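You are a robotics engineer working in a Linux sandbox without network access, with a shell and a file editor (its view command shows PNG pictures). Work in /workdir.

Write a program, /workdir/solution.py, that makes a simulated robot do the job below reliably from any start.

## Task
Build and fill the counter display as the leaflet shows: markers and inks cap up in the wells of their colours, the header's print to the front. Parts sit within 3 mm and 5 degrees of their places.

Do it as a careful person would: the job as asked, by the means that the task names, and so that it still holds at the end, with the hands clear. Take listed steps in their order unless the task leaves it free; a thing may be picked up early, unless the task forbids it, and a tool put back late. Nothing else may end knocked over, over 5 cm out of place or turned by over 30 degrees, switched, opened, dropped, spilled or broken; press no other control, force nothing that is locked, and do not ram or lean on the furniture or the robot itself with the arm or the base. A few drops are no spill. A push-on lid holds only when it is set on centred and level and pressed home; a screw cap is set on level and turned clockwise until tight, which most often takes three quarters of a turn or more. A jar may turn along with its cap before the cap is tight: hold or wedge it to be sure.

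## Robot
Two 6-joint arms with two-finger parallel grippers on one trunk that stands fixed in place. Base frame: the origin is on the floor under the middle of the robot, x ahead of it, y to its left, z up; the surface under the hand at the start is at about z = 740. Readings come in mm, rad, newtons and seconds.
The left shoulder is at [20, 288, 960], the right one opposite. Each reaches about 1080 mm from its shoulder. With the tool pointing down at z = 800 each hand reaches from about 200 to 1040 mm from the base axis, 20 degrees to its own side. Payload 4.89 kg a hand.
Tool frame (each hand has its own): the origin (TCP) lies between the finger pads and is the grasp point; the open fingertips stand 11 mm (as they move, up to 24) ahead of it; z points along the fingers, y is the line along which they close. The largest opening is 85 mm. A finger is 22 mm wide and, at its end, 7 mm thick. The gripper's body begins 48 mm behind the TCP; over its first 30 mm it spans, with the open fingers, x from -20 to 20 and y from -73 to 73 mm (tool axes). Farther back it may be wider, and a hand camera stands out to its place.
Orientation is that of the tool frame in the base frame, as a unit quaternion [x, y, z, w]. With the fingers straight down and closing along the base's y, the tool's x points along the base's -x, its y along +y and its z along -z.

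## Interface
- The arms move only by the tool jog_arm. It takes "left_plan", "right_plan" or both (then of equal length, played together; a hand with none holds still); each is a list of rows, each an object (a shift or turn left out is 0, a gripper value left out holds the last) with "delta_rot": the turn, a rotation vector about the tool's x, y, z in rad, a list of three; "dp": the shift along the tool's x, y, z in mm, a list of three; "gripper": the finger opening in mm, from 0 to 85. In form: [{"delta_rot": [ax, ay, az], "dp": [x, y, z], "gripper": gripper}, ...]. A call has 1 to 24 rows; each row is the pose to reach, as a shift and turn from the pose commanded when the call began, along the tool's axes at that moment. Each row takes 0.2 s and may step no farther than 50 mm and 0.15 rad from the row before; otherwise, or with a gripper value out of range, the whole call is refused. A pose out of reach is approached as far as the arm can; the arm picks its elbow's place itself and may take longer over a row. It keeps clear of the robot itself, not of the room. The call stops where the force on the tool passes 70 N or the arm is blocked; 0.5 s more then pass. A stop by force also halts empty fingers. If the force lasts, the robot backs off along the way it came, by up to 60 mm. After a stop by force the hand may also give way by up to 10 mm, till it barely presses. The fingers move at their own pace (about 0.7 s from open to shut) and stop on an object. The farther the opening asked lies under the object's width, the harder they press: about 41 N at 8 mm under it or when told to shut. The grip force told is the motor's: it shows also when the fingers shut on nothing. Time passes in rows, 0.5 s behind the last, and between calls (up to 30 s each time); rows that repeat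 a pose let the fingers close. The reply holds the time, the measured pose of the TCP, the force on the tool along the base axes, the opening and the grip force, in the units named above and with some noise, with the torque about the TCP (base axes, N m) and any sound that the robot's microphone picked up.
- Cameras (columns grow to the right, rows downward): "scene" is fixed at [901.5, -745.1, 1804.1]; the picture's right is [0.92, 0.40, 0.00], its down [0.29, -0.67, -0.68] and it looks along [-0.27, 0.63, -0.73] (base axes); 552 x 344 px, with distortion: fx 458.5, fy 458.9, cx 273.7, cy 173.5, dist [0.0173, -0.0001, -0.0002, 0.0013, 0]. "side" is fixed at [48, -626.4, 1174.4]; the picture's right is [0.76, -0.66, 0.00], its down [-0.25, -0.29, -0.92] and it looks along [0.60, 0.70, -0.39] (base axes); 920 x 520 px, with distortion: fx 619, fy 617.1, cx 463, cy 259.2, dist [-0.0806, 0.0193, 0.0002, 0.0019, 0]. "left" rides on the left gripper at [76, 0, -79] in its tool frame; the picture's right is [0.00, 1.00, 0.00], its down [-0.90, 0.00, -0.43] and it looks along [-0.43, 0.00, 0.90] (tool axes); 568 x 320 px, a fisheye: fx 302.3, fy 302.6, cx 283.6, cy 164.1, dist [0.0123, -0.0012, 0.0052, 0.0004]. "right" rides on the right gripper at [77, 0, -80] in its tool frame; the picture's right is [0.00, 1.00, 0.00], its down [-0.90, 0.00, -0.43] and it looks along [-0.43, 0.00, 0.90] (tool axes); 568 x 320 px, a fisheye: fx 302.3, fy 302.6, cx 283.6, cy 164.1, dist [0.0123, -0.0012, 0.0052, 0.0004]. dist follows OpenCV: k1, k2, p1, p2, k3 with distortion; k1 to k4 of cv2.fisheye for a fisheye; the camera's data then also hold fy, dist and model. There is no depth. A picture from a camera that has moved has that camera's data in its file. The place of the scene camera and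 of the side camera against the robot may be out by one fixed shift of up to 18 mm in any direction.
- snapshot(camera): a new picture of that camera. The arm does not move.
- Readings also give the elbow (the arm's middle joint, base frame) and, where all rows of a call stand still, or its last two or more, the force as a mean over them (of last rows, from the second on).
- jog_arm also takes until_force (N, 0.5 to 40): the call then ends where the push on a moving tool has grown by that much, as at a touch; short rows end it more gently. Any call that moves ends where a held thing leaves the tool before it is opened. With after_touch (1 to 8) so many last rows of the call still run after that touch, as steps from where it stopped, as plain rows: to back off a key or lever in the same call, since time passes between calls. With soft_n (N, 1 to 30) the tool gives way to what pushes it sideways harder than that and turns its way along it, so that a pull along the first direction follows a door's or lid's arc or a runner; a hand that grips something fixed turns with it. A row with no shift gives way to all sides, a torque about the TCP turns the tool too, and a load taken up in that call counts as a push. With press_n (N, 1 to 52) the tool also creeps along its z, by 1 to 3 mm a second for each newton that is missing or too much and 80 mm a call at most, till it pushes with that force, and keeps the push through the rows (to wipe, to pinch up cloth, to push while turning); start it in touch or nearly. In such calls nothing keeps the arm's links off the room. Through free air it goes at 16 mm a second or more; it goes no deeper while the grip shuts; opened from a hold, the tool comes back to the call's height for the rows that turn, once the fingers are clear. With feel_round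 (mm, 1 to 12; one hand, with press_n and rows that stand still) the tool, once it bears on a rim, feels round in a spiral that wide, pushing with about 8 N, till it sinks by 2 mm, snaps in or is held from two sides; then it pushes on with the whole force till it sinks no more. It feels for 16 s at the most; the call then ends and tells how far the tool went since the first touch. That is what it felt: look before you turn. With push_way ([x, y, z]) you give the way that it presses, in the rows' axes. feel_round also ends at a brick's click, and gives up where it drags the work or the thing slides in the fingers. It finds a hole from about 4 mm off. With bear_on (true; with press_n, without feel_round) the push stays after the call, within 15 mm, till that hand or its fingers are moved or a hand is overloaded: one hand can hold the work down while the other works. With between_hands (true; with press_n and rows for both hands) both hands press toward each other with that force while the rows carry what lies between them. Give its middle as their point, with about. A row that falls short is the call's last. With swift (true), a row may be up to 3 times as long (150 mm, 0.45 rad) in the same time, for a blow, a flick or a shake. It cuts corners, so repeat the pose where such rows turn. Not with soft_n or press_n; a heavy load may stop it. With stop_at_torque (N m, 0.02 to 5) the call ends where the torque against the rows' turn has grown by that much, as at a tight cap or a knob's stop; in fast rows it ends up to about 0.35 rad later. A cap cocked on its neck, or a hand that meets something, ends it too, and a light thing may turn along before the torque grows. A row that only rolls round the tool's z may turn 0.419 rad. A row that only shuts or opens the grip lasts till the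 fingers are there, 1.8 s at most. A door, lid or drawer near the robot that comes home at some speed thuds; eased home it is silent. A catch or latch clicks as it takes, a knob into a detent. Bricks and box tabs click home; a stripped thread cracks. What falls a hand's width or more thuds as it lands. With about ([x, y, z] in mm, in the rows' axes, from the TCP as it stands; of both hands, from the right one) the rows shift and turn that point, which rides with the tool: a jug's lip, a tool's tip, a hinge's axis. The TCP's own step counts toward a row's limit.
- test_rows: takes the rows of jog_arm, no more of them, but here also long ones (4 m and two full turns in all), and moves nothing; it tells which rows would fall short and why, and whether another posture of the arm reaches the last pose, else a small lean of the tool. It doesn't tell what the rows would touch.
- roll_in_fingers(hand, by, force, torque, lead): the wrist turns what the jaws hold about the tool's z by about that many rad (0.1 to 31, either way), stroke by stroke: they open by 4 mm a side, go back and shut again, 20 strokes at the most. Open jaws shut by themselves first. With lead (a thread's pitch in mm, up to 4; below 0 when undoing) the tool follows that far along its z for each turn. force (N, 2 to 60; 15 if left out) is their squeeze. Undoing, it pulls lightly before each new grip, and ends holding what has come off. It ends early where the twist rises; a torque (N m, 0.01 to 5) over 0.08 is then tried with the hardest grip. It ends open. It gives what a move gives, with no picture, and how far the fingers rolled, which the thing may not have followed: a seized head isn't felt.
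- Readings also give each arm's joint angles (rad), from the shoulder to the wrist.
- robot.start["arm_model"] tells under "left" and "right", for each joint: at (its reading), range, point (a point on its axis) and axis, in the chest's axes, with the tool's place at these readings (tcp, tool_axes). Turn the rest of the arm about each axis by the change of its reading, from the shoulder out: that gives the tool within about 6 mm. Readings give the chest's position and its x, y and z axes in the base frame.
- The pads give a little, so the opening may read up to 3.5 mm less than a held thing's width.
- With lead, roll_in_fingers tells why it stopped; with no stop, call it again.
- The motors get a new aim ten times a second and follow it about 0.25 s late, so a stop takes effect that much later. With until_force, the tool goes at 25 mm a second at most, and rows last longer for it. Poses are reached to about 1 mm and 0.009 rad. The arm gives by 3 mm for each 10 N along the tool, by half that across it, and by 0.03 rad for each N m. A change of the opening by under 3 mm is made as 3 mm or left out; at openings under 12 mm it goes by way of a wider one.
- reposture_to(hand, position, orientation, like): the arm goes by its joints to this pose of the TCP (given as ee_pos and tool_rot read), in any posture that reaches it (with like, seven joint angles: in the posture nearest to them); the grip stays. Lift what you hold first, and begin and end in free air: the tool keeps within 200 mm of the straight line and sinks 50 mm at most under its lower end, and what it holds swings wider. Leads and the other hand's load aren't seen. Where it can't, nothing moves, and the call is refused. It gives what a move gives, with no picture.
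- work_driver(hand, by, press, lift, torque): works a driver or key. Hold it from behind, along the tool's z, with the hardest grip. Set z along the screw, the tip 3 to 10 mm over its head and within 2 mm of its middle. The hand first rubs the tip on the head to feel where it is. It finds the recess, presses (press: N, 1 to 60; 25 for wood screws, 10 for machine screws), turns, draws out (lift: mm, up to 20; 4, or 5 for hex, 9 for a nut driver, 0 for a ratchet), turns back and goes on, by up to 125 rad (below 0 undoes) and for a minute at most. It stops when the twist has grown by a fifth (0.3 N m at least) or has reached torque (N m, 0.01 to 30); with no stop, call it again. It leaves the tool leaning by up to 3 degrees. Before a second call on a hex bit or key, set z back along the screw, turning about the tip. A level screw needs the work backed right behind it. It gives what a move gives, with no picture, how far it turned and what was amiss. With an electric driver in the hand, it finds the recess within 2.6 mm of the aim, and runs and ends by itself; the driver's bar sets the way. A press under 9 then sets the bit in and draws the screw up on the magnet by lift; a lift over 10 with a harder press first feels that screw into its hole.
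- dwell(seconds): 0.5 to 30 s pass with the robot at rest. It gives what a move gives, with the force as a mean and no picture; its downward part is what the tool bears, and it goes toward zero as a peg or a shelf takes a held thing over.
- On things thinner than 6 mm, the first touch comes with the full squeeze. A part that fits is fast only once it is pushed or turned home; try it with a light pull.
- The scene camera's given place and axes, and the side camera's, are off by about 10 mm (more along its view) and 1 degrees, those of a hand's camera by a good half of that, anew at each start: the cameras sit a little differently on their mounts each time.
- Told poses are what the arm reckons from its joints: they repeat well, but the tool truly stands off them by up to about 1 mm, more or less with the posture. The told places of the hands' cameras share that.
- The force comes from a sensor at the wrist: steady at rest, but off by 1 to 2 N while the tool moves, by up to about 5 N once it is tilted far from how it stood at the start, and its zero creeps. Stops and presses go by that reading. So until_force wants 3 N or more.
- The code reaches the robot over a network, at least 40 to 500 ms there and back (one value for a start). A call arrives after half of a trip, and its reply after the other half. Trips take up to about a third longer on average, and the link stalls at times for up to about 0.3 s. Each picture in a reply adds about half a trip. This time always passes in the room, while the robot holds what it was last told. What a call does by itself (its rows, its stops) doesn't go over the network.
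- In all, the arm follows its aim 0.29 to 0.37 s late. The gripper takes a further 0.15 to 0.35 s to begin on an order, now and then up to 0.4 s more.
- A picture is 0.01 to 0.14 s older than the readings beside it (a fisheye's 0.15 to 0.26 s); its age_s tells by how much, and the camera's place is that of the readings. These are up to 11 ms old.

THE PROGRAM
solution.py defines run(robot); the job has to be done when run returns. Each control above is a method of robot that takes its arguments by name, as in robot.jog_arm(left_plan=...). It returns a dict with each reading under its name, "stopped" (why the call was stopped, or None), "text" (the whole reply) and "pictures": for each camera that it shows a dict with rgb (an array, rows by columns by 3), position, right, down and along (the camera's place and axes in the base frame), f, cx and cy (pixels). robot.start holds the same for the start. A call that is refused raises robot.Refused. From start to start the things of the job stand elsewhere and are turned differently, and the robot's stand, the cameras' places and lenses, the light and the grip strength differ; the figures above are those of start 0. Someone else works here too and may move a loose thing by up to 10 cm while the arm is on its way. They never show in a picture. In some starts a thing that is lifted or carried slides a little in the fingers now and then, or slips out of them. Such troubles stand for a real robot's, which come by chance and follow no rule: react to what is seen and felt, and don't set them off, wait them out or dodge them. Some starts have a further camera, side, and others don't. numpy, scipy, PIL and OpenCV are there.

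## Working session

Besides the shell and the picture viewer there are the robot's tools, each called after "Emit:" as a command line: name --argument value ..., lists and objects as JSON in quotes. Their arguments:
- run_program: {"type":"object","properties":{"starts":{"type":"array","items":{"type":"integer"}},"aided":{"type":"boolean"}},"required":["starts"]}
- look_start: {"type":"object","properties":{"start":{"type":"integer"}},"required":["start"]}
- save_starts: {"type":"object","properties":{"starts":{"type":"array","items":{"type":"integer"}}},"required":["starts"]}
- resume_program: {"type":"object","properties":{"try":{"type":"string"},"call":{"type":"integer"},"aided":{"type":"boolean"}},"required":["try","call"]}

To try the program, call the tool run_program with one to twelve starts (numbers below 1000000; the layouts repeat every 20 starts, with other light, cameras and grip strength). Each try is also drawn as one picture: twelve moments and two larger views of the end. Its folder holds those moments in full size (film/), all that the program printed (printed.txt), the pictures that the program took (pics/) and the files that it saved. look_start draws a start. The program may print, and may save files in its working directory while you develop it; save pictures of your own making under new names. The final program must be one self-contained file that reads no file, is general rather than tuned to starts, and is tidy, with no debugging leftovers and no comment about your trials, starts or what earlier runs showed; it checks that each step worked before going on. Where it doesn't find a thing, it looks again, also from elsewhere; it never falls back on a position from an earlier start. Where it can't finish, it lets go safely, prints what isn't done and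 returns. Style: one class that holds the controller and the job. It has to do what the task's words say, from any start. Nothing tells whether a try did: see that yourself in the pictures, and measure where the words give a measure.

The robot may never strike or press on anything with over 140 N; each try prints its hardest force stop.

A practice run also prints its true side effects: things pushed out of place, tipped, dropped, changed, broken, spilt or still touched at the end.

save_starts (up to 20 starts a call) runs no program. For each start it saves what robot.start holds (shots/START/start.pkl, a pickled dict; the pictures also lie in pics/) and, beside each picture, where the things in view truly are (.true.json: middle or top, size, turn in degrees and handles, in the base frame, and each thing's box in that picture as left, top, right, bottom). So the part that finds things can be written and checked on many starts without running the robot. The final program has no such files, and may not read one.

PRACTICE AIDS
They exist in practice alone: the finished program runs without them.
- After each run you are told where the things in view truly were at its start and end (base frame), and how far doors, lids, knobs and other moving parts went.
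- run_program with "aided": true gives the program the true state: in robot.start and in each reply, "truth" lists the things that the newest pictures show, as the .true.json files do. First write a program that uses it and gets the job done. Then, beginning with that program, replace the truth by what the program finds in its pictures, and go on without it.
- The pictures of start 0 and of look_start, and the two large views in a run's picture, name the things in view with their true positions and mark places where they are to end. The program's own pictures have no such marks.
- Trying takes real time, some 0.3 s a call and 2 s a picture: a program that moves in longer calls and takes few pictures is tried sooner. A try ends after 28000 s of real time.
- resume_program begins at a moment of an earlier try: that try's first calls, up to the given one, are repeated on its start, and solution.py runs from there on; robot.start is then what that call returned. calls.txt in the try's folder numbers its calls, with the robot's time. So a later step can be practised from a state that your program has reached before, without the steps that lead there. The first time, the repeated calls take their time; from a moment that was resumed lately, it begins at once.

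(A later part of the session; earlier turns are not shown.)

```bash
cd /workdir && cat src/b_vision.py
```

```text
    # ------------------------------------------------------------ pictures

    @staticmethod
    def told_pose(picture):
        axes = Rotation.from_matrix(np.array([picture[k] for k in ("right", "down", "along")]).T)
        return twist(np.r_[picture["position"], axes.as_rotvec()])

    def snapshot(self, hand):
        """A hand camera's picture with its corrected pose and what hides parts of it."""
        picture = self.robot.snapshot(camera=hand)["pictures"][hand]
        told, rgb = self.told_pose(picture), picture["rgb"].astype(np.float32) / 255
        fingers = [(piece, self.tool(hand)) for piece in hand_model(self.opening(hand))[4:]]
        return Record(hand=hand, told=told, pose=told @ self.mount[hand], rgb=rgb, masks={},
                      light=cv2.GaussianBlur(rgb ** 2.2, (0, 0), 0.6), lens=np.array(picture["dist"]),
                      darkest=cv2.erode(rgb.min(-1), np.ones((9, 9))),
                      focal=np.array([picture["f"], picture["fy"]]),
                      centre=np.array([picture["cx"], picture["cy"]]),
                      fingers=fingers, other_hand=self.hand_solids(OTHER[hand]))

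    @staticmethod
    def project(view, points, pose=None):
        seen = apply(inverse(view.pose if pose is None else pose), points)
        radius = np.hypot(seen[..., 0], seen[..., 1]) + 1e-9
        theta = np.minimum(np.arctan2(radius, seen[..., 2]), 1.4)
        bent = theta * np.polyval(np.r_[view.lens[::-1], 1], theta ** 2)
        return seen[..., :2] * (bent / radius)[..., None] * view.focal + view.centre

    @staticmethod
    def in_picture(view, pixels, border=0):
        height, width = view.rgb.shape[:2]
        return ((pixels >= border) & (pixels <= np.array([width, height]) - 1 - border)).all(-1)

    @staticmethod
    def sample(image, pixels):
        pixels = pixels.astype(np.float32)
        return cv2.remap(image, pixels[..., 0], pixels[..., 1], cv2.INTER_LINEAR,
                         borderMode=cv2.BORDER_REPLICATE)

    @staticmethod
    def entry(piece, pose, eye, points, grown=0.0):
        """Where the rays from eye enter a solid: 1 is at their points, inf a miss."""
        back = inverse(pose)
        start = apply(back, eye)
        rays = apply(back, points) - start
        hit = np.full(len(points), np.inf)
        middle = piece.middle - start
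        near = middle @ middle - (unit(rays) @ middle) ** 2 < (piece.radius + grown) ** 2
        if near.any():
            outside = piece.planes[:, :3] @ start + piece.planes[:, 3] - grown
            rate = rays[near] @ piece.planes[:, :3].T + 1e-12
            reach = -outside / rate
            first = np.where(rate < 0, reach, 0).max(1)
            last = np.where(rate > 0, reach, np.inf).min(1)
            hit[near] = np.where((first < last) & (last > 0), first, np.inf)
        return hit

    def scenery(self, but):
        """The solids, with their poses, of all known things but one."""
        return [(piece, body.pose) for body in [self.base] + self.parts
                if body is not but and body.pose is not None for piece in body.solids]

    # ------------------------------------------------------------ fitting to edges

    @staticmethod
    def loops(body, eye):
        """The silhouettes of a body's solids and the outlines of the marks that face the eye."""
        for index, piece in enumerate(body.solids):
            rays = piece.corners - eye
            ahead = unit(unit(rays).mean(0))
            across = unit(np.cross(ahead, np.eye(3)[np.argmin(abs(ahead))]))
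            flat = np.c_[rays @ across, rays @ np.cross(ahead, across)] / np.maximum(rays @ ahead, 1.0)[:, None]
            order = cv2.convexHull(flat.astype(np.float32), returnPoints=False)[:, 0]
            yield piece.corners[order], piece.colour, 1, index
        for patch in body.marks:
            if patch.facing @ unit(eye - patch.corners.mean(0)) > 0.25:
                yield patch.corners, patch.colour, -1 if patch.hole else 1, -1

    def contour(self, body, pose, view):
        """Points on a body's edges that a view can show, in the body's frame.

        Each has a tangent, a direction out of its colour and that colour's name.
        """
        eye = apply(inverse(pose), view.pose[:3, 3])
        found = []
        for corners, colour, sign, owner in self.loops(body, eye):
            closed = np.vstack([corners, corners[:1]])
            sides = np.diff(closed, axis=0)
            seen = np.linalg.norm(np.diff(unit(closed - eye), axis=0), axis=1) * view.focal[0]
            ends = np.r_[0, np.cumsum(seen)]
            steps = np.arange(1.2, ends[-1], 2.5)
            side = np.searchsorted(ends, steps) - 1
            spots = closed[side] + sides[side] * ((steps - ends[side]) / seen[side])[:, None]
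            normal = unit(np.cross(sides[side], spots - eye))
            normal *= sign * np.sign(((spots - corners.mean(0)) * normal).sum(1))[:, None]
            found.append((spots, unit(sides[side]), normal, np.full(len(spots), colour), np.full(len(spots), owner)))
        points, tangents, outward, colours, owners = map(np.concatenate, zip(*found))

        world, eye = apply(pose, points), view.pose[:3, 3]
        pixels = self.project(view, world)
        keep = self.in_picture(view, pixels, 4) & (world[:, 2] > body.hidden)
        depth = np.linalg.norm(world - eye, axis=1)
        pixel_out = outward * (depth / view.focal[0])[:, None]
        beside, within = apply(pose, points + 2 * pixel_out), apply(pose, points - 0.7 * pixel_out)
        for piece, place in view.fingers + view.other_hand:
            keep &= self.entry(piece, place, eye, world, 1.5) > 1 - 1.5 / depth
        behind, backdrop = np.full(len(points), np.inf), np.full(len(points), "", object)
        for index, (piece, place) in enumerate([(s, pose) for s in body.solids] + self.scenery(body)):
            if index < len(body.solids):
                keep &= np.isin(owners, (-1, index)) | (self.entry(piece, place, eye, within) > 1 - 7.5 / depth)
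            else:
                keep &= self.entry(piece, place, eye, world, 1.0) > 1 - 5 / depth
            hit = np.where(owners != index, self.entry(piece, place, eye, beside), np.inf)
            backdrop[hit < behind] = piece.colour
            behind = np.minimum(behind, hit)
        keep &= (owners < 0) | (backdrop != colours)
        if body is self.base:
            # A side face is as white as the top, so only its lower edge counts, and only if it shows wide.
            face = -outward[:, 2] * BASE_TOP * view.focal[0] / depth
            inner = (abs(points[:, :2]) < (129, 69)).all(1)
            keep &= inner | (owners < 0) & (face < 0.3) | (points[:, 2] < 1) & (face > 9)
            for piece, place in self.scenery(body):
                if piece.colour == "white":
                    keep &= distance(piece, apply(inverse(place), world)) > 3
        return points[keep], tangents[keep], outward[keep], colours[keep]

    def match_edges(self, view, points, tangents, outward, colours, reach):
        """For each contour point: the image's normal, the edge found along it, and whether one was."""
        pixels = self.project(view, points)
        along = unit(self.project(view, points + 0.2 * tangents) - pixels)
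        normals = np.c_[along[:, 1], -along[:, 0]]
        normals *= np.sign(((self.project(view, points + outward) - pixels) * normals).sum(1))[:, None]
        steps = np.arange(-reach - 2, reach + 2.1, 0.5)
        line = pixels[:, None] + steps[None, :, None] * normals[:, None]
        light = sum(self.sample(view.light, line + k * along[:, None]) for k in (-1, 0, 1)) / 3
        seen = (light + 1e-4) ** (1 / 2.2)
        weights = np.array([CONTRAST[colour] for colour in colours])[:, None]
        level = (np.dstack([seen, seen.min(-1)]) * weights).sum(-1) / (seen.mean(-1) + 0.3)
        fall = np.maximum(level[:, 3:-5] - level[:, 5:-3], 0.5 * (level[:, :-8] - level[:, 8:]))
        steep = np.linalg.norm(light[:, 2:-4] - light[:, 4:-2], axis=-1)
        change = np.linalg.norm(seen[:, 3:-5] - seen[:, 5:-3], axis=-1)
        peak = (steep[:, 1:-1] >= steep[:, :-2]) & (steep[:, 1:-1] > steep[:, 2:])
        merit = np.where(peak & (fall > 0.015) & (change > 0.025), (abs(fall) * change) ** 0.3, 0)
        merit *= np.exp(-0.5 * (steps[4:-4] / reach) ** 2)
        best, rows = merit.argmax(1) + 1, np.arange(len(points))
        before, top, after = (steep[rows, best + k] for k in (-1, 0, 1))
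        offset = steps[best + 3] + 0.25 * (before - after) / np.minimum(before - 2 * top + after, -1e-9)
        return normals, pixels + normals * offset[:, None], merit.max(1) > 0

    def fit(self, body, views, start, sigma, axes=None, reaches=(7, 4, 2.5, 2)):
        """Fits a body's pose to the edges in the views.

        sigma says how far it may stray from start, in the frame axes (its own if None).
        The result tells the count of contour points that lie on edges, and their share. White ones
        lost in glare are left out of that share, but not out of the merit by which fits are compared.
        """
        axes = start if axes is None else axes
        local, step = inverse(axes) @ start, np.zeros(6)
        result = failure = Record(pose=start, share=0.0, count=0, merit=0.0)
        for reach in reaches:
            matches, total, glaring = [], 0, 0
            for view in views:
                points, tangents, outward, colours = self.contour(body, result.pose, view)
                total += len(points)
                if len(points):
                    turn = result.pose[:3, :3].T
                    normals, edges, found = self.match_edges(
                        view, apply(result.pose, points), tangents @ turn, outward @ turn, colours, reach)
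                    matches.append((view, points[found], normals[found], edges[found]))
                    darkest = self.sample(view.darkest, self.project(view, apply(result.pose, points))[None])[0]
                    glaring += (~found & (colours == "white") & (darkest > 0.88)).sum()
            if sum(len(match[1]) for match in matches) < max(12, (total - glaring) / 4):
                return failure

            def misses(trial):
                pose = axes @ twist(trial) @ local
                return np.concatenate([((self.project(v, apply(pose, p)) - e) * n).sum(1)
                                       for v, p, n, e in matches])

            miss = misses(step)
            slope = np.array([(misses(step + n) - miss) / n.sum() for n in np.diag([0.1] * 3 + [0.001] * 3)]).T
            change = np.zeros(6)
            for scale in np.geomspace(reach / 2, max(0.4, reach / 6), 6):
                weight = min(1, 70 / len(miss)) / (1 + ((miss + slope @ change) / scale) ** 2) / (2.5 * scale) ** 2
                system = slope.T @ (slope * weight[:, None]) + np.diag(sigma ** -2.0)
                change = -np.linalg.solve(system, slope.T @ (weight * miss) + step / sigma ** 2)
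            step = step + change
            count = int((abs(misses(step)) < 0.9).sum())
            result = Record(pose=axes @ twist(step) @ local, share=count / (total - glaring), count=count,
                            merit=count / total * np.sqrt(count))
        return result

    def best_fit(self, body, views, starts, sigma, axes=None):
        """The best of the fits from several starts; None unless the edges and the colour bear it out."""
        fits = [self.fit(body, views, start, sigma, axes if axes is not None else frame(start[:3, 3]))
                for start in starts]
        fits = [fit for fit in fits if fit.share > 0.42 and fit.count > 18 and self.has_colour(body, views, fit.pose)]
        return max(fits, key=lambda fit: fit.merit, default=None)

    # ------------------------------------------------------------ finding parts by colour

    def mask(self, view, colour):
        """How much each pixel is of a colour; -1 where the fingers hide it."""
        if colour not in view.masks:
            hue, saturation, value = cv2.split(cv2.cvtColor(view.rgb / self.tint[view.hand], cv2.COLOR_RGB2HSV))
            if colour == "black":
                mask = (value < 0.66 * np.percentile(value, 60)) & (saturation * value < 0.07)
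            elif colour == "white":
                mask = cv2.morphologyEx(value * (1 - saturation), cv2.MORPH_CLOSE, np.ones((5, 5)))
            else:
                middle, width = HUES[colour]
                mask = (abs(wrap(hue - middle)) < width) & (saturation > 0.25)
            mask = cv2.GaussianBlur(mask.astype(np.float32), (0, 0), 0.8)
            self.cover(mask, view, view.fingers, -1)
            mask[[0, -1]] = mask[:, [0, -1]] = -1
            view.masks[colour] = mask
        return view.masks[colour]

    def cover(self, mask, view, solids, value):
        """Sets a mask to a value where solids, given with their poses, show in a view."""
        for piece, place in solids:
            points = np.linspace(piece.facets, np.roll(piece.facets, 1, axis=1), 5).reshape(-1, 3)
            pixels = self.project(view, apply(place, points + 1.5 * np.sign(points - piece.middle)))
            if self.in_picture(view, pixels).any():
                cv2.fillConvexPoly(mask, cv2.convexHull(pixels.round().astype(np.int32)), value)

    def unexplained(self, view, part):
        """A copy of a view in which other known parts of a part's colour don't count as that colour."""
        mask = self.mask(view, part.colour).copy()
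        self.cover(mask, view, [(piece, other.pose) for other in self.parts for piece in other.coloured
                                if other is not part and other.pose is not None and piece.colour == part.colour], 0)
        return Record(**{**vars(view), "masks": {part.colour: mask}})

    def shown(self, view, colour, points):
        mask = self.mask(view, colour)
        pixels = np.clip(self.project(view, points) + 0.5, 0, np.array(mask.shape[::-1]) - 1).astype(int)
        return mask[pixels[..., 1], pixels[..., 0]]

    def has_colour(self, body, views, pose):
        """Whether a part's colour shows where a pose puts it. A white thing passes."""
        if body.solids[0].colour == "white":
            return True
        points = apply(pose, body.probes[0])
        values = np.concatenate([self.shown(view, body.colour, points[points[:, 2] > body.hidden]) for view in views])
        return values[values >= 0].sum() > 0.15 * (values >= 0).sum()

    def filled(self, views, colour, points):
        """How well the views agree that a colour is at these points, from 0 to 1."""
        values = np.array([self.shown(view, colour, points) for view in views])
        return (np.maximum(values, 0).sum(0) / np.maximum((values >= 0).sum(0), min(2, len(views)))) ** 2

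    def guesses(self, part, views, stance):
        """The poses in a stance (a pose over the origin) that best explain the part's colour."""
        probed = [apply(stance, points) for points in part.probes]
        middle = probed[0].mean(0) * [1, 1, 0]
        core, shell, label = (points[points[:, 2] > part.hidden] - middle for points in probed)
        yaws = np.arange(0, 360, 360 if part.round and stance[2, 2] > 0.9 else 6)
        spots = np.stack(np.meshgrid(np.arange(130, 900, 4.0), np.arange(-680, 680, 4.0), 0), -1)
        nearest = core[np.argsort(np.linalg.norm(core[:, :2], axis=1))[:3]]
        rough = self.filled(views, part.colour, spots + nearest).mean(-1)
        # Patches wider than any part, such as shadows or the floor, don't count.
        rough = cv2.morphologyEx(rough, cv2.MORPH_TOPHAT, np.ones((17, 17))).ravel()
        spots = spots.reshape(-1, 3)[np.argsort(-rough)[:min(150000 // len(yaws), (rough > 0.1).sum())]]
        scores = np.zeros((len(spots), len(yaws)))
        for k, yaw in enumerate(yaws):
            def mean(colour, points):
                return self.filled(views, colour, spots[:, None] + apply(frame(yaw=yaw), points)).mean(1)

            scores[:, k] = mean(part.colour, core[:32]) - mean(part.colour, shell[:32])
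            if part.colour == "black" and not part.hidden:
                # Shadows pass for black too, so the white label has to tell.
                scores[:, k] += 2 * (mean("white", label) - mean("white", core[:16]))
        found = []
        while len(found) < 20 and scores.size and scores.max() > 0.08:
            spot, k = np.unravel_index(scores.argmax(), scores.shape)
            found.append(frame(spots[spot], yaws[k]) @ frame(-middle) @ stance)
            scores[np.ix_(np.linalg.norm(spots - spots[spot], axis=1) < 14, abs(wrap(yaws - yaws[k])) < 40)] = 0
        if part.kind == "header":
            found += [pose @ frame(yaw=180) for pose in found]
        elif stance[2, 2] < 0.1:
            found += [pose @ frame((0, 0, part.skin[:, 2].max()), pitch=180) for pose in found[:5]]
        return [pose for pose in found
                if self.clearance(apply(pose, part.probes[0]), self.scenery(part), 0) > -3]

    def search(self, part, views, anywhere):
        """Looks for a part in its holder and, with anywhere, also standing or lying elsewhere."""
        views = [self.unexplained(view, part) for view in views]
        sunk = part.hidden = TABLE_Z + part.holder[2]
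        starts = self.guesses(part, views, frame((0, 0, TABLE_Z + part.rest)))
        lean = 1 if part.kind == "header" else 0.15
        found = held = self.best_fit(part, views, starts, spread((4, 4, 0.6), (lean, lean, 5)))
        at_home = held and (part.home is None or np.linalg.norm((held.pose - part.home)[:3, 3]) < 10)
        if anywhere and not (at_home and held.share > 0.72):
            part.hidden = 0
            loose = self.search_loose(part, views)
            if loose and (not held or loose.merit > (1.15 if at_home else 1) * held.merit):
                found = loose
        if found is None or found.share * np.sqrt(found.count) < 4.2:
            return False
        part.pose, part.seen, part.flat = found.pose, found.pose[:3, 3], found is held or found.flat
        if found is held:
            part.hidden, part.home = sunk, found.pose
        return True

    def search_loose(self, part, views):
        """The best fit of a part outside its holder. One flat on the table or on the base is favoured."""
        stances = [(raised(pose, lift), lift in (0, BASE_TOP))
                   for pose, lift in product([np.eye(4)] + part.lying, (0, 12, BASE_TOP, 35, 78))]
        leaning = [frame(pitch=pitch) @ pose for pose, pitch in product(part.lying[:1], (-60, -38, -18, 18))]
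        stances += [(raised(pose, -apply(pose, part.skin)[:, 2].min()), False) for pose in leaning or [frame(roll=28)]]
        fits = []
        for stance, level in stances:
            starts = self.guesses(part, views, raised(stance, TABLE_Z))
            for flat in {False, level}:
                sigma = spread((4, 4, 0.3), (0.2, 0.2, 6)) if flat else spread((4, 4, 4), (6, 6, 6))
                found = self.best_fit(part, views, starts, sigma)
                for _ in range(2):
                    found = found and self.best_fit(part, views, [found.pose], sigma)
                if found:
                    fits.append(Record(**vars(found), flat=flat))
        best = max(fits, key=lambda fit: fit.merit * (1.1 if fit.flat else 1), default=None)
        return best and self.settle(part, best)

    def settle(self, part, fit):
        """Lays a fit flat on the table if it is nearly so and nothing is near that could prop the part up."""
        for stance in part.lying or [np.eye(4)]:
            flat = frame((*fit.pose[:2, 3], TABLE_Z), yaw_of(fit.pose @ inverse(stance))) @ stance
            points = apply(flat, part.skin)
            if (abs(np.sort(apply(fit.pose, part.skin)[:, 2]) - np.sort(points[:, 2])).max() < 12
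                    and self.clearance(points, self.holders() + self.scenery(part), 1, False) > 0):
                return Record(**{**vars(fit), "pose": flat, "flat": True})
        return fit

    def leaflet_block(self, views):
        """The wedge that the leaflet's stand takes up, and its pose; None if no such white face shows."""
        def on_face(across, heights):
            return [(x, 0.53 * z, z) for x, z in product(across, heights)]

        across, heights = np.linspace(-195, 195, 12), (20, 60, 100, 140)
        within = on_face(across, (7,)) + on_face((-202, 202), heights)
        without = on_face(across, (-7,)) + on_face((-218, 218), heights)
        xs = np.arange(self.base.pose[0, 3] + 60, 1000, 6)
        spots = np.stack(np.meshgrid(xs, np.arange(-450, 450, 8), TABLE_Z), -1).reshape(-1, 1, 3)
        best, pose = 0.04, None
        for yaw in range(-126, -53, 3):
            inside, outside = (np.array([self.shown(view, "white", spots + apply(frame(yaw=yaw), points))
                                         for view in views]) for points in (within, without))
            score = np.where((inside >= 0) & (outside >= 0), np.clip(inside - outside, -0.15, 0.15), 0).mean((0, 2))
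            if score.max() > best:
                best, pose = score.max(), frame(spots[score.argmax(), 0], yaw)
        corners = on_face((-215, 215), (0, 265)) + list(product((-215, 215), (195,), (0, 265)))
        return None if pose is None else (hull_of(None, np.array(corners)), pose)

    # ------------------------------------------------------------ finding the base

    def table_plan(self, view, xs, ys):
        """A view as seen from straight above, at the height of the base's top, relative to its median colour."""
        grid = np.stack([*np.meshgrid(xs, ys), np.full((len(ys), len(xs)), TABLE_Z + BASE_TOP)], -1)
        pixels = self.project(view, grid)
        plan, shown = self.sample(cv2.GaussianBlur(view.rgb, (0, 0), 1), pixels), self.in_picture(view, pixels)
        return np.where(shown[..., None], plan / np.median(plan[shown], axis=0), 1)

    def colour_cast(self, view):
        """A camera's colour cast, from the grey table round the base."""
        ring = np.linspace(outline(155, 95), np.roll(outline(155, 95), 1, axis=0), 60)
        colours = self.sample(view.rgb, self.project(view, apply(self.base.pose, ring @ np.eye(3)[:2]))) + 0.01
        return np.median(colours / colours.mean(-1, keepdims=True), axis=(0, 1))

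    def base_guesses(self, view):
        """Poses at which the base's top correlates best with a view."""
        cell, half = 2.5, 64
        xs, ys = np.arange(100, 900, cell), np.arange(-560, 560, cell)
        paints = dict(white=(0.6, 0.6, 0.6), black=(0.35, 0.35, 0.35), blue=(0.4, 0.9, 1.5),
                      green=(0.5, 1.25, 0.7), orange=(1.6, 1.1, 0.5), red=(1.5, 0.5, 0.5),
                      purple=(0.85, 0.5, 1.1))
        fine = np.ones((8 * half, 8 * half, 3), np.float32)

        def paint(corners, colour):
            spots = np.round(corners[:, :2] * 4 / cell + 4 * half - 0.5).astype(np.int32)
            cv2.fillConvexPoly(fine, spots, colour)

        paint(outline(130, 70), (1.6, 1.6, 1.6))
        for patch in self.base.marks[1:]:
            paint(patch.corners, paints[patch.colour])
            if not patch.hole:
                paint(0.72 * patch.corners + 0.28 * patch.corners.mean(0), (0.7, 0.7, 0.7))

        def features(image):
            image = cv2.GaussianBlur(image.astype(np.float32), (0, 0), 1)
            level = image.mean(-1, keepdims=True)
            image = level + 2.5 * (image - level)
            return image - cv2.GaussianBlur(image, (0, 0), 8)

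        pattern = features(cv2.resize(fine, (2 * half, 2 * half), interpolation=cv2.INTER_AREA))
        plan = features(self.table_plan(view, xs, ys))
        guesses = []
        for yaw in range(0, 360, 5):
            turn = cv2.getRotationMatrix2D((half - 0.5, half - 0.5), -yaw, 1)
            score = cv2.matchTemplate(plan, cv2.warpAffine(pattern, turn, pattern.shape[:2]), cv2.TM_CCORR)
            _, best, _, (col, row) = cv2.minMaxLoc(score)
            guesses.append((best, xs[col] + (half - 0.5) * cell, ys[row] + (half - 0.5) * cell, yaw))
        return [frame((x, y, TABLE_Z), yaw) for _, x, y, yaw in sorted(guesses, reverse=True)[:4]]

    def solve_mount(self, sightings):
        """A camera's true place on its hand, from the base's poses fitted in several views.

        Returns the correction, the base's pose and the worst view's miss in pixels.
        """
        spots = np.array(list(product((-110, 0, 110), (-50, 50), (BASE_TOP,))))
        seen = [self.project(view, apply(pose, spots)) for view, pose in sightings]
        first = sightings[0][1]
        flat = frame((*first[:2, 3], TABLE_Z), yaw_of(first))

        def misses(x):
            points = apply(flat @ twist(x[6:]), spots)
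            return np.array([self.project(view, points, view.told @ twist(x[:6])) - pixels
                             for (view, _), pixels in zip(sightings, seen)])

        sigma = np.r_[spread((10, 10, 15), (1, 1, 1)), spread((99, 99, 1), (0.05, 0.05, 99))]
        x = least_squares(lambda x: np.r_[misses(x).ravel() / 0.7, x / sigma], np.zeros(12), x_scale=sigma).x
        worst = np.sqrt((misses(x) ** 2).sum(-1).mean(-1)).max()
        return twist(x[:6]), flat @ twist(x[6:]), worst
```

```bash
cd /workdir && cat src/c_motion.py
```

```text
    # ------------------------------------------------------------ moving

    def tool(self, hand):
        turn = Rotation.from_quat(self.state[f"{hand}_tool_rot"]).as_rotvec()
        return twist(np.r_[self.state[f"{hand}_ee_pos"], turn])

    def opening(self, hand):
        return self.state[f"{hand}_opening"]

    def force(self, hand):
        return np.array(self.state[f"{hand}_contact_force"])

    def hand_solids(self, hand):
        return [(piece, self.tool(hand)) for piece in hand_model(self.opening(hand))]

    @staticmethod
    def middle_yaw(hand, pose):
        """The tool's yaw at which the last joint is in the middle of its range."""
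        arm = apply(pose, (0, 0, -240))[:2] - (60, 420 * SIDE[hand])
        return np.degrees(np.arctan2(arm[1], arm[0]) + SIDE[hand] * np.arcsin(min(1, 134 / np.linalg.norm(arm))))

    def coordinates(self, hand, pose):
        """Position, yaw, pitch and roll of a tool pose, with the yaw that the wrist can reach."""
        yaw, roll, pitch = Rotation.from_matrix((pose @ DOWN)[:3, :3]).as_euler("ZXY", degrees=True)
        middle = self.middle_yaw(hand, pose)
        return np.r_[pose[:3, 3], middle + wrap(yaw - middle), pitch, roll]

    def path(self, hand, start, end, step, turn):
        """Tool poses on the straight way from start to end, at most a step and a turn apart."""
        first, last = self.coordinates(hand, start), self.coordinates(hand, end)
        count = int(max(np.linalg.norm((last - first)[:3]) / step, abs(last - first)[3:].sum() / turn)) + 1
        return [frame(x[:3], *x[3:]) @ DOWN for x in np.linspace(first, last, count + 1)[1:]]

    def rows(self, hand, poses):
        """Poses as rows, with rotation vectors that run on past half a turn."""
        rows, turn = [], np.zeros(3)
        for pose in poses:
            step = untwist(inverse(self.tool(hand)) @ pose)
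            turn = min((step[3:], step[3:] - 2 * np.pi * unit(step[3:])), key=lambda v: np.linalg.norm(v - turn))
            rows.append(dict(dp=step[:3].tolist(), delta_rot=turn.tolist()))
        return rows

    def in_reach(self, hand, poses):
        return "every row is in reach" in self.robot.test_rows(**{f"{hand}_plan": self.rows(hand, poses)})["text"]

    def reachable(self, hand, pose):
        """Whether the arm can come over a pose from where it is, and down to it."""
        start, height = self.tool(hand), max(SAFE_Z, pose[2, 3])
        over = at_height(start, max(height, start[2, 3]))
        return self.in_reach(hand, [over, *self.path(hand, over, at_height(pose, height), 300, 60), pose])

    def jog(self, hand, rows, **options):
        """Runs rows, and notices if a held part has gone."""
        self.state = self.robot.jog_arm(**{f"{hand}_plan": rows}, **options)
        load = self.load
        if load:
            load.part.pose = self.tool(load.hand) @ load.in_hand
            if self.opening(load.hand) < load.width - 2.5:
                load.part.seen, self.load = load.part.pose[:3, 3], None
                raise RuntimeError("it slipped out of the fingers")

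    def set_fingers(self, hand, opening):
        if abs(self.opening(hand) - opening) > 2:
            self.jog(hand, [dict(gripper=opening)])
            self.jog(hand, [dict(gripper=opening)])

    def move(self, hand, target, step=45, touch=None):
        """Moves straight to a pose. With touch (N) it stops at a contact and tells if there was one."""
        poses = self.path(hand, self.tool(hand), target, step, 8)
        while poses:
            now, poses = poses[:20], poses[20:]
            self.jog(hand, self.rows(hand, now + now[-1:]), **(dict(until_force=touch) if touch else {}))
            if self.state["stopped"] and touch:
                return True
            if self.state["stopped"] or np.linalg.norm((self.tool(hand) - now[-1])[:3, 3]) > 8:
                raise RuntimeError(f"the {hand} arm fell short ({self.state['stopped'] or 'out of reach'})")
        return False

    def line_up(self, hand, target, point=(0, 0, 0)):
        """Moves sideways until a point of the tool frame is over where the target pose has it."""
        for _ in range(4):
            now = self.tool(hand)
            miss = np.linalg.norm((apply(now, point) - apply(target, point))[:2])
            if miss < 0.5 and np.linalg.norm(untwist(inverse(now) @ target)[3:]) < 0.012:
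                break
            self.move(hand, at_height(target, now[2, 3]), step=15)

    def feel_for_opening(self, hand):
        """Presses a held part down and moves it round in a small spiral until it sinks in."""
        down = self.tool(hand)[:3, :3].T @ -UP
        self.jog(hand, [dict(dp=[0, 0, 0])] * 2, press_n=15, feel_round=4, push_way=down.tolist())

    def obstacles(self, hand, part):
        """The solids that a hand which handles a part has to keep off."""
        return self.scenery(part) + ([self.leaflet] if self.leaflet else []) + self.hand_solids(OTHER[hand])

    def holders(self, taken=None):
        """Rough blocks for the racks and the tray in which the parts were found, but that of one to be taken out."""
        return [(solid(None, *((z, *part.holder[:2]) for z in (-40, part.holder[2]))), at_height(part.home, TABLE_Z))
                for part in self.parts if part.home is not None and not (part is taken and part.hidden)]

    @staticmethod
    def clearance(points, obstacles, enough, table=True):
        """The least gap between points and the obstacles or the table, but at most enough."""
        least = min(enough, points[:, 2].min() - TABLE_Z) if table else enough
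        for piece, pose in obstacles:
            near = np.linalg.norm(points - apply(pose, piece.middle), axis=1) < piece.radius + enough
            if near.any():
                least = min(least, distance(piece, apply(inverse(pose), points[near])).min())
        return least

    def travel(self, hand, target):
        """Goes up and across to above a pose, just high enough to clear everything known."""
        start, body = self.tool(hand), skin(hand_model(self.opening(hand)))[::3]
        part = self.load.part if self.load and self.load.hand == hand else None
        if part:
            body = np.vstack([body, apply(self.load.in_hand, part.skin)])
        lowest = max(start[2, 3], target[2, 3])
        start, end = at_height(start, lowest), at_height(target, lowest)
        swept = np.vstack([apply(pose, body) for pose in [start] + self.path(hand, start, end, 20, 8)])
        obstacles = self.obstacles(hand, part) + self.holders()
        for rise in range(0, 330, 15):
            if self.clearance(swept + rise * UP, obstacles, 30) >= 30:
                break
        else:
            raise RuntimeError(f"the {hand} hand has no free way")
        # Near the shoulder, the elbow folds to its end unless the hand goes higher.
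        way = [start] + self.path(hand, start, end, 100, 25)
        rise = next((higher for higher in range(rise, rise + 240, 60)
                     if self.in_reach(hand, [raised(pose, higher) for pose in way])), rise)
        if lowest + rise > self.tool(hand)[2, 3] + 2:
            self.move(hand, raised(start, rise), step=30)
        self.move(hand, raised(end, rise))

    def park(self, hand):
        """Takes a hand out of the way, high on its own side."""
        target = frame((380, 430 * SIDE[hand], SAFE_Z + 40)) @ DOWN
        if np.linalg.norm((self.tool(hand) - target)[:2, 3]) > 10:
            self.travel(hand, target)

    def look(self, hand, spot, yaw, pitch, away):
        """A view of a spot from a safe height, or None if the hand can't get there."""
        pose = frame(spot, yaw, pitch) @ DOWN
        eye, along = self.camera[hand][:3, 3], self.camera[hand][:3, 2]
        pose[:3, 3] -= pose[:3, :3] @ (eye + away * along)
        along = pose[:3, :3] @ along
        pose[:3, 3] += along * max(0, SAFE_Z - pose[2, 3]) / along[2]
        body = apply(pose, skin(hand_model(85)))
        if self.clearance(body, self.hand_solids(OTHER[hand]), 70) < 70 or not self.reachable(hand, pose):
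            return None
        self.travel(hand, pose)
        if self.tool(hand)[2, 3] > pose[2, 3] + 3:
            self.move(hand, pose)
        self.set_fingers(hand, 85)
        return self.snapshot(hand)
```

```bash
cd /workdir && sed -n 1,330p src/d_job.py
```

```text
    # ------------------------------------------------------------ knowing where things are

    def set_base(self, pose):
        for part in self.parts:
            if part.placed:
                part.pose = pose @ inverse(self.base.pose) @ part.pose
        self.base.pose = pose

    def fit_base(self, views, start, sigma):
        """The base's pose in some views, fitted with the parts in it as they stand at start."""
        known = self.base.pose
        self.set_base(start)
        found = self.fit(self.base, views, start, sigma, reaches=(9, 6, 4, 2.5, 2))
        self.set_base(start if known is None else known)
        return found

    def search_base(self, view, starts):
        """The best fit of the base in a view, from starts and from wherever its top seems to show."""
        return max((self.fit_base([view], start, spread((10, 10, 15), (1, 1, 4)))
                    for start in self.base_guesses(view) + starts), key=lambda fit: fit.merit)

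    def find_base(self, hand):
        """Finds the base anywhere on the table. Returns the view and the pose fitted in it."""
        self.park(OTHER[hand])
        bridge = self.parts[2]
        for y, yaw in product((0, 150, -150), (0, -40, 40)):
            view = self.look(hand, (480, y, TABLE_Z), yaw * SIDE[hand], 18, 440)
            if view is None:
                continue
            guesses = self.guesses(bridge, [view], frame((0, 0, TABLE_Z + BRIDGE_SEAT))) if bridge.placed else []
            found = self.search_base(view, [pose @ frame(yaw=spin) @ inverse(bridge.goal)
                                            for pose, spin in product(guesses[:8], bridge.spins)])
            if found.share > 0.72 and found.count > 80:
                self.set_base(frame((*found.pose[:2, 3], TABLE_Z), yaw_of(found.pose)))
                self.tint.setdefault(hand, self.colour_cast(view))
                return view, found.pose
        raise RuntimeError("the base is not to be seen")

    def calibrate(self, hand):
        """Measures how a hand's camera sits, from views of the base all round."""
        for _ in range(3):
            sightings = [self.find_base(hand)]
            for yaw, pitch, away in ((0, 15, 340), (-70, -5, 350), (-130, 15, 330), (-30, -15, 400), (60, 20, 330)):
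                self.mount[hand], pose, _ = self.solve_mount(sightings)
                view = self.look(hand, apply(pose, BASE_TOP * UP), yaw * SIDE[hand], pitch, away)
                if view is not None:
                    found = self.search_base(view, [pose])
                    if found.share > 0.7:
                        sightings.append((view, found.pose))
            self.mount[hand], pose, worst = self.solve_mount(sightings)
            if len(sightings) > 4 and worst < 0.9:
                return self.set_base(pose)
            self.mount[hand] = np.eye(4)
        raise RuntimeError(f"the {hand} camera's views of the base don't agree")

    def find_leaflet(self, hand):
        """Finds the leaflet's stand behind the base, so that the hands keep off it."""
        spot = self.base.pose[:3, 3] + (230, 0, 40)
        views = [view for yaw in (-25, 25) if (view := self.look(hand, spot, yaw, -10, 560))]
        if views:
            self.leaflet = self.leaflet_block(views)

    def track_base(self, views):
        """Follows the base with the first camera that shows it, and lines the other one up with that.

        Returns the views; none at all if the base isn't about where it was.
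        """
        lined_up, tracked = [], False
        for _, group in groupby(views, key=lambda view: view.hand):
            group, level = list(group), frame((*self.base.pose[:2, 3], TABLE_Z), yaw_of(self.base.pose))
            found = self.fit_base(group, level, spread((4, 4, 0.7), (0.1, 0.1, 2)))
            if found.share > 0.62 and found.count > 40:
                if tracked:
                    shift = self.base.pose @ inverse(found.pose)
                    group = [Record(**{**vars(view), "pose": shift @ view.pose}) for view in group]
                else:
                    self.set_base(found.pose)
                tracked = True
            lined_up += group
        return lined_up if tracked else []

    def find(self, part, anywhere=False):
        """Looks for a part round where it was last seen, or its like, and then all over the table."""
        if len(self.wide_views) > 1 and not anywhere and self.search(part, self.wide_views, False):
            return
        like = [other.seen for other in self.parts if other.kind == part.kind and other.seen is not None]
        first = part.seen if part.seen is not None else np.mean(like or [(540, 300 * SIDE[part.hand], 0)], axis=0)
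        others = sorted(product((380, 620), (-400, -130, 130, 400)), key=lambda p: np.linalg.norm(first[:2] - p))
        for x, y in [first[:2]] + others:
            hand = self.hand_for(part, y)
            self.park(OTHER[hand])
            self.wide_views = []
            for yaw, pitch in ((0, -5), (-45, 10), (35, 10), (-90, 15)):
                view = self.look(hand, (x, y, TABLE_Z + 50), yaw * SIDE[hand], pitch, 400)
                if view is None:
                    continue
                self.wide_views = self.wide_views[-2:] + [view]
                count = len(self.wide_views)
                if count > 1 and self.search(part, self.wide_views, anywhere or count > 2):
                    return
        raise RuntimeError(f"the {part.name} is not to be seen")

    def follow(self, part, view):
        """Brings a loose part's pose up to date from a near view."""
        axes = frame(apply(part.pose, (0, 0, 0 if part.hidden else part.grip[0] / 2)), yaw_of(part.pose))
        if part.kind == "header":
            # It shows only edge-on, and it may lean either way.
            sigma = spread((0.3, 4, 0.5), (1, 0.2, 3))
            starts = [part.pose @ frame((0, y, 0), roll=lean) for y, lean in product((0, -2, 2), (0, -1.2, 1.2))]
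            found = self.best_fit(part, [view], starts[:1], sigma, axes)
            if not found or found.share < 0.75:
                found = self.best_fit(part, [view], starts, sigma, axes)
        else:
            sigma = spread((4, 4, 0.5 if part.hidden else 0.15), (0.15, 0.15, 3))
            found = part.flat and self.best_fit(part, [view], [part.pose], sigma, axes)
            if not found and not part.hidden:
                starts = [part.pose, raised(part.pose, 4)]
                found = self.best_fit(part, self.wide_views + [view], starts, spread((4, 4, 1.5), (2, 2, 3)), axes)
                part.flat = False
        if not found:
            raise RuntimeError("it is not where it was")
        part.pose, part.seen = found.pose, found.pose[:3, 3]

    def measure_grip(self, views):
        """Fits how the held part sits in the fingers. Returns the fit.

        The part may have slid down, and one that has met a rim may have pivoted between the pads.
        """
        load, tool = self.load, self.tool(self.load.hand)
        axes, gripped = frame(tool[:3, 3], yaw_of(tool @ DOWN)), tool @ load.gripped
        pivots = load.knocked and len(views) > 1
        sigma = spread((2 if len(views) > 1 else 0.4, 1.5, 2), (0.2, 4 if pivots else 0.4, 0.5))
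        starts = [axes @ frame(pitch=pitch) @ inverse(axes) @ raised(gripped, -load.slid)
                  for pitch in ((0, -3, 3) if pivots else (0,))]
        found = self.best_fit(load.part, views, starts, sigma, axes)
        if load.part.kind != "header" or len(views) > 1:
            other = self.best_fit(load.part, views, [raised(gripped, -slide) for slide in range(0, 44, 4)], sigma, axes)
            if other and other.share > 0.5 and other.count > 40 and (not found or other.merit > 1.15 * found.merit):
                found = other
        if found:
            load.in_hand, load.part.pose = inverse(tool) @ found.pose, found.pose
            load.slid = gripped[2, 3] - found.pose[2, 3]
            if pivots:
                load.gripped = inverse(tool) @ raised(found.pose, load.slid)
        return found

    def centre_camera(self):
        """Trims a camera's mount until the held part shows midway between the fingers.

        Far things stay where they show, since the mount was measured on those.
        """
        load, near, far = self.load, 110, 370
        off = apply(load.in_hand, (0, 0, load.part.grip[0]))[1]
        turn = 0.7 * np.clip(off, -2, 2) / (far - near)
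        self.mount[load.hand] = self.mount[load.hand] @ twist(np.array([-far * turn, 0, 0, 0, turn, 0]))

    def confirm(self, part, views):
        """Whether the views show a part seated in its place rather than caught above it."""
        part.hidden, part.placed, goal = 0, False, self.base.pose @ part.goal
        leans = np.linspace(-2.4, 2.4, 7) if part.kind == "header" else [0]
        seated = self.best_fit(part, views, [goal @ frame(roll=lean) for lean in leans],
                               spread((0.8, 0.8, 3), (1.5, 1.5, 0.7)))
        if seated is None:
            return False
        caught = part.kind != "header" and self.best_fit(part, views, [raised(goal, rise) for rise in (9, 18)],
                                                         spread((4, 4, 2), (4, 4, 2)))
        if caught and caught.share > seated.share and caught.pose[2, 3] > goal[2, 3] + 7:
            return False
        off = inverse(goal) @ seated.pose
        if np.linalg.norm(off[:2, 3]) < 2.7 and abs(off[2, 3]) < 5 and angle(off[:3, 2], UP) < 4:
            part.pose, part.placed = seated.pose, True
        return part.placed

    def check(self, part, cameras):
        """Draws the first of the hands up off a part, and confirms its seat in views from before and after."""
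        hand, part.placed = cameras[0], False
        views = [self.snapshot(hand)]
        self.move(hand, raised(self.tool(hand), 55), step=12)
        views += [self.snapshot(camera) for camera in cameras]
        # The base fits well only once it is known what the part hides of it.
        self.confirm(part, views)
        return self.confirm(part, self.track_base(views) or views)

    def inspect(self, part):
        """Whether a part that has left the hand over its place is seated there after all."""
        hand, (height, yaws, pitch) = part.hand, part.grip
        if np.linalg.norm(part.seen[:2] - (self.base.pose @ part.goal)[:2, 3]) > 40:
            return False
        self.park(OTHER[hand])
        seat = self.best_seat(hand, part, inverse(frame((0, 0, height), yaws[0], pitch) @ DOWN))
        if seat is None:
            return False
        self.set_fingers(hand, part.opening)
        self.travel(hand, raised(seat.pose, 120))
        self.move(hand, raised(seat.pose, 45), step=5, touch=7)
        return self.accept(part, [hand] + self.post_watcher(hand, part))

    # ------------------------------------------------------------ choosing grips

    @staticmethod
    def hand_for(part, y):
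        return part.hand if y * SIDE[part.hand] > -130 else OTHER[part.hand]

    def failures(self, pose):
        """About how often a grip like this one has failed."""
        return sum(8 / max(8, np.linalg.norm((pose - other)[:3, 3]))
                   for other in self.shunned if abs(pose[:3, 1] @ other[:3, 1]) > 0.9)

    def best_pose(self, hand, part, poses, opening, costs=repeat(0)):
        """Of tool poses, the one in reach with the most room, the least turn of the wrist and the least cost.

        Poses like those that have failed before are shunned.
        """
        body, obstacles, holders = skin(hand_model(opening)), self.obstacles(hand, part), self.holders(part)
        ranked = []
        for pose, cost in zip(poses, costs):
            turn = abs(self.coordinates(hand, pose)[3] - self.middle_yaw(hand, pose))
            # The small rise keeps a thin plate from passing between the points.
            points = np.vstack([apply(raised(pose, rise), body) for rise in (0, 4, 30)])
            if turn < 170 and abs(pose[2, 1]) < 0.2 and (gap := self.clearance(points, obstacles, 10)) > 0:
                cost += 10 - self.clearance(points, holders, gap) + (turn / 80) ** 2 + 12 * self.failures(pose)
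                ranked.append(Record(pose=pose, opening=opening, cost=cost))
        ranked.sort(key=lambda option: option.cost)
        return next((option for option in ranked if self.reachable(hand, option.pose)), None)

    def best_seat(self, hand, part, in_hand):
        """The best tool pose that puts a held part in its place."""
        goal = self.base.pose @ part.goal
        poses = [goal @ frame(yaw=spin) @ inverse(in_hand) for spin in part.spins]
        return self.best_pose(hand, part, poses, part.opening)

    @staticmethod
    def kept_above(floor, width, tool):
        """A tool pose, raised until fingers that have closed to a width are clear of a height."""
        fingers = np.vstack([piece.corners for piece in hand_model(width)[4:]])
        return raised(tool, max(0, max(floor, TABLE_Z) + 1.5 - apply(tool, fingers)[:, 2].min()))

    def best_grasp(self, hand, part):
        """The tool pose with which an upright part can best be both taken and put in its place."""
        height, yaws, favoured = part.grip
        floor, options = part.pose[2, 3] - (20 if part.hidden else 0), []
        shifts = (0, 45, -45, 85, -85) if part.kind == "bridge" else (0,)
        ways = [(shift, 0) for shift in shifts] + [(0, pitch) for pitch in (-10, 10, 20, -20, 40)]
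        for order, (shift, pitch) in enumerate(ways):
            for yaw in yaws:
                hold = frame((shift, 0, height), yaw, favoured + pitch) @ DOWN
                poses = [self.kept_above(floor, part.width, part.pose @ frame(yaw=spin) @ hold) for spin in part.spins]
                grasp = self.best_pose(hand, part, poses, part.opening)
                seat = grasp and self.best_seat(hand, part, self.in_hand(part, grasp.pose))
                if seat:
                    grasp.cost += seat.cost + order
                    options.append(grasp)
            if any(option.cost < 12 + order for option in options):
                break
        return min(options, key=lambda option: option.cost, default=None)

    def has_room(self, hand, part, poses, opening, margin):
        """Whether the hand and the end of its forearm keep a margin off all other things in these poses."""
        body = skin(hand_model(opening))[::2]
        forearm = [(x, y * SIDE[hand], -65) for x, y in product((-160, -100, -40), range(-50, 190, 25))]
        points = np.vstack([np.vstack([apply(pose, body),
                                       apply(frame(apply(pose, (0, 0, -242)), self.middle_yaw(hand, pose)), forearm)])
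                            for pose in poses])
        obstacles = self.obstacles(hand, part) + self.holders()
        return (points[:, 2].min() > TABLE_Z - 2 and self.clearance(points, obstacles, margin, False) >= margin
                and all(self.reachable(hand, pose) for pose in poses))

    def slants(self, part, lying):
        """Pairs of tool poses: one takes a part lying on the table at a slant, the other then stands it on its foot."""
        heading, spot = yaw_of(lying, 2), apply(lying, (0, 0, 0.58 * part.skin[:, 2].max()))
        pick = self.kept_above(TABLE_Z, girth(part, lying, heading), frame(spot, heading, 45) @ DOWN)
        hold = inverse(frame(lying[:3, 3], heading)) @ pick
        return [[pick, frame((*spot[:2], TABLE_Z), heading + turn, -90) @ hold] for turn in (0, 180)]

    def plan_stand_up(self, hand, part):
        """The first and last tool pose that stand a part up. It has to lie in the open, across the arm."""
        if not part.flat or part.pose[2, 2] > 0.5 or apply(part.pose, part.skin)[:, 2].min() > TABLE_Z + 5:
            return None
        heading = yaw_of(part.pose, 2)
        opening = girth(part, part.pose, heading) + 15
        across = abs(np.sin(np.radians(heading - self.middle_yaw(hand, part.pose @ DOWN)))) > 0.75
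        for poses in self.slants(part, part.pose):
            if across and self.failures(poses[0]) < 1.5 and self.has_room(hand, part, poses, opening, 8):
                return Record(pose=poses[0], end=poses[1], opening=opening)

    def best_pick(self, hand, part):
        """The tool pose that takes a part from above, however it lies or leans: by its sides or by its ends."""
        along, heights = part.skin[:, part.axis], apply(part.pose, part.skin)[:, 2]
        middle, reach = (along.max() + along.min()) / 2, np.ptp(along) / 2 - 12
        picks = []
        for turn, shifts in ((0, np.linspace(-reach, reach, 7)), (90, (0,))):
            heading, poses, costs = yaw_of(part.pose, part.axis) + turn, [], []
            width = girth(part, part.pose, heading)
            for shift, share, flip, pitch in product(shifts, (0, 0.15, 0.3), (0, 180), (0, -18, 18, -35, 35)):
                pose = frame(apply(part.pose, (middle + shift) * np.eye(3)[part.axis]), heading + flip, pitch) @ DOWN
                section = heights[abs(along - middle - shift) < 12]
                rise = share * np.ptp(section)
                poses.append(self.kept_above(section.min() + rise, width, pose))
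                costs.append(turn / 9 + abs(shift) / 15 + rise / 2 + abs(pitch) / 10)
            if width < 80:
                picks.append(self.best_pose(hand, part, poses, min(85, width + 15), costs))
        return min(filter(None, picks), key=lambda pick: pick.cost, default=None)

    def plan_lay_out(self, hand, part):
        """The first and last tool pose that move a part to the nearest open place among the holders."""
        pick = self.best_pick(hand, part)
        if pick is None:
            return None
        heading, points = yaw_of(part.pose, part.axis), apply(part.pose, part.skin)
        middle = np.r_[points.mean(0)[:2], points[:, 2].min()]
        stance = max(part.lying, key=lambda pose: abs(pose[2, :3] @ part.pose[2, :3]), default=None)
        homes = np.array([other.home[:2, 3] for other in self.parts if other.home is not None])
        spots = product(*map(np.arange, homes.min(0) - (20, 160), homes.max(0) + (20, 160), (30, 30)))
        spots = sorted(spots, key=lambda spot: np.linalg.norm(middle[:2] - spot))
        obstacles = self.obstacles(hand, part) + self.holders()
        for margin, spot, turn in product((35, 18, 10), spots, (90, -90)):
            place = frame((*spot, TABLE_Z))
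            shift = place @ frame(yaw=self.middle_yaw(hand, place @ DOWN) + turn) @ inverse(frame(middle, heading))
            if self.clearance(apply(shift, points), obstacles, margin, False) >= margin:
                end, laid = shift @ pick.pose, at_height(shift @ frame(part.pose[:3, 3], heading), TABLE_Z)
                sequels = self.slants(part, laid @ stance) if part.lying else [[]]
                if any(self.has_room(hand, part, [end] + poses, pick.opening, margin) for poses in sequels):
                    return Record(pose=pick.pose, end=end, opening=pick.opening)

    def choose(self, part, planner):
        """The plan of the first hand for which a planner has one, or None."""
        first = self.hand_for(part, part.pose[1, 3])
        for hand in (first, OTHER[first]):
            self.park(OTHER[hand])
            if plan := planner(hand, part):
```

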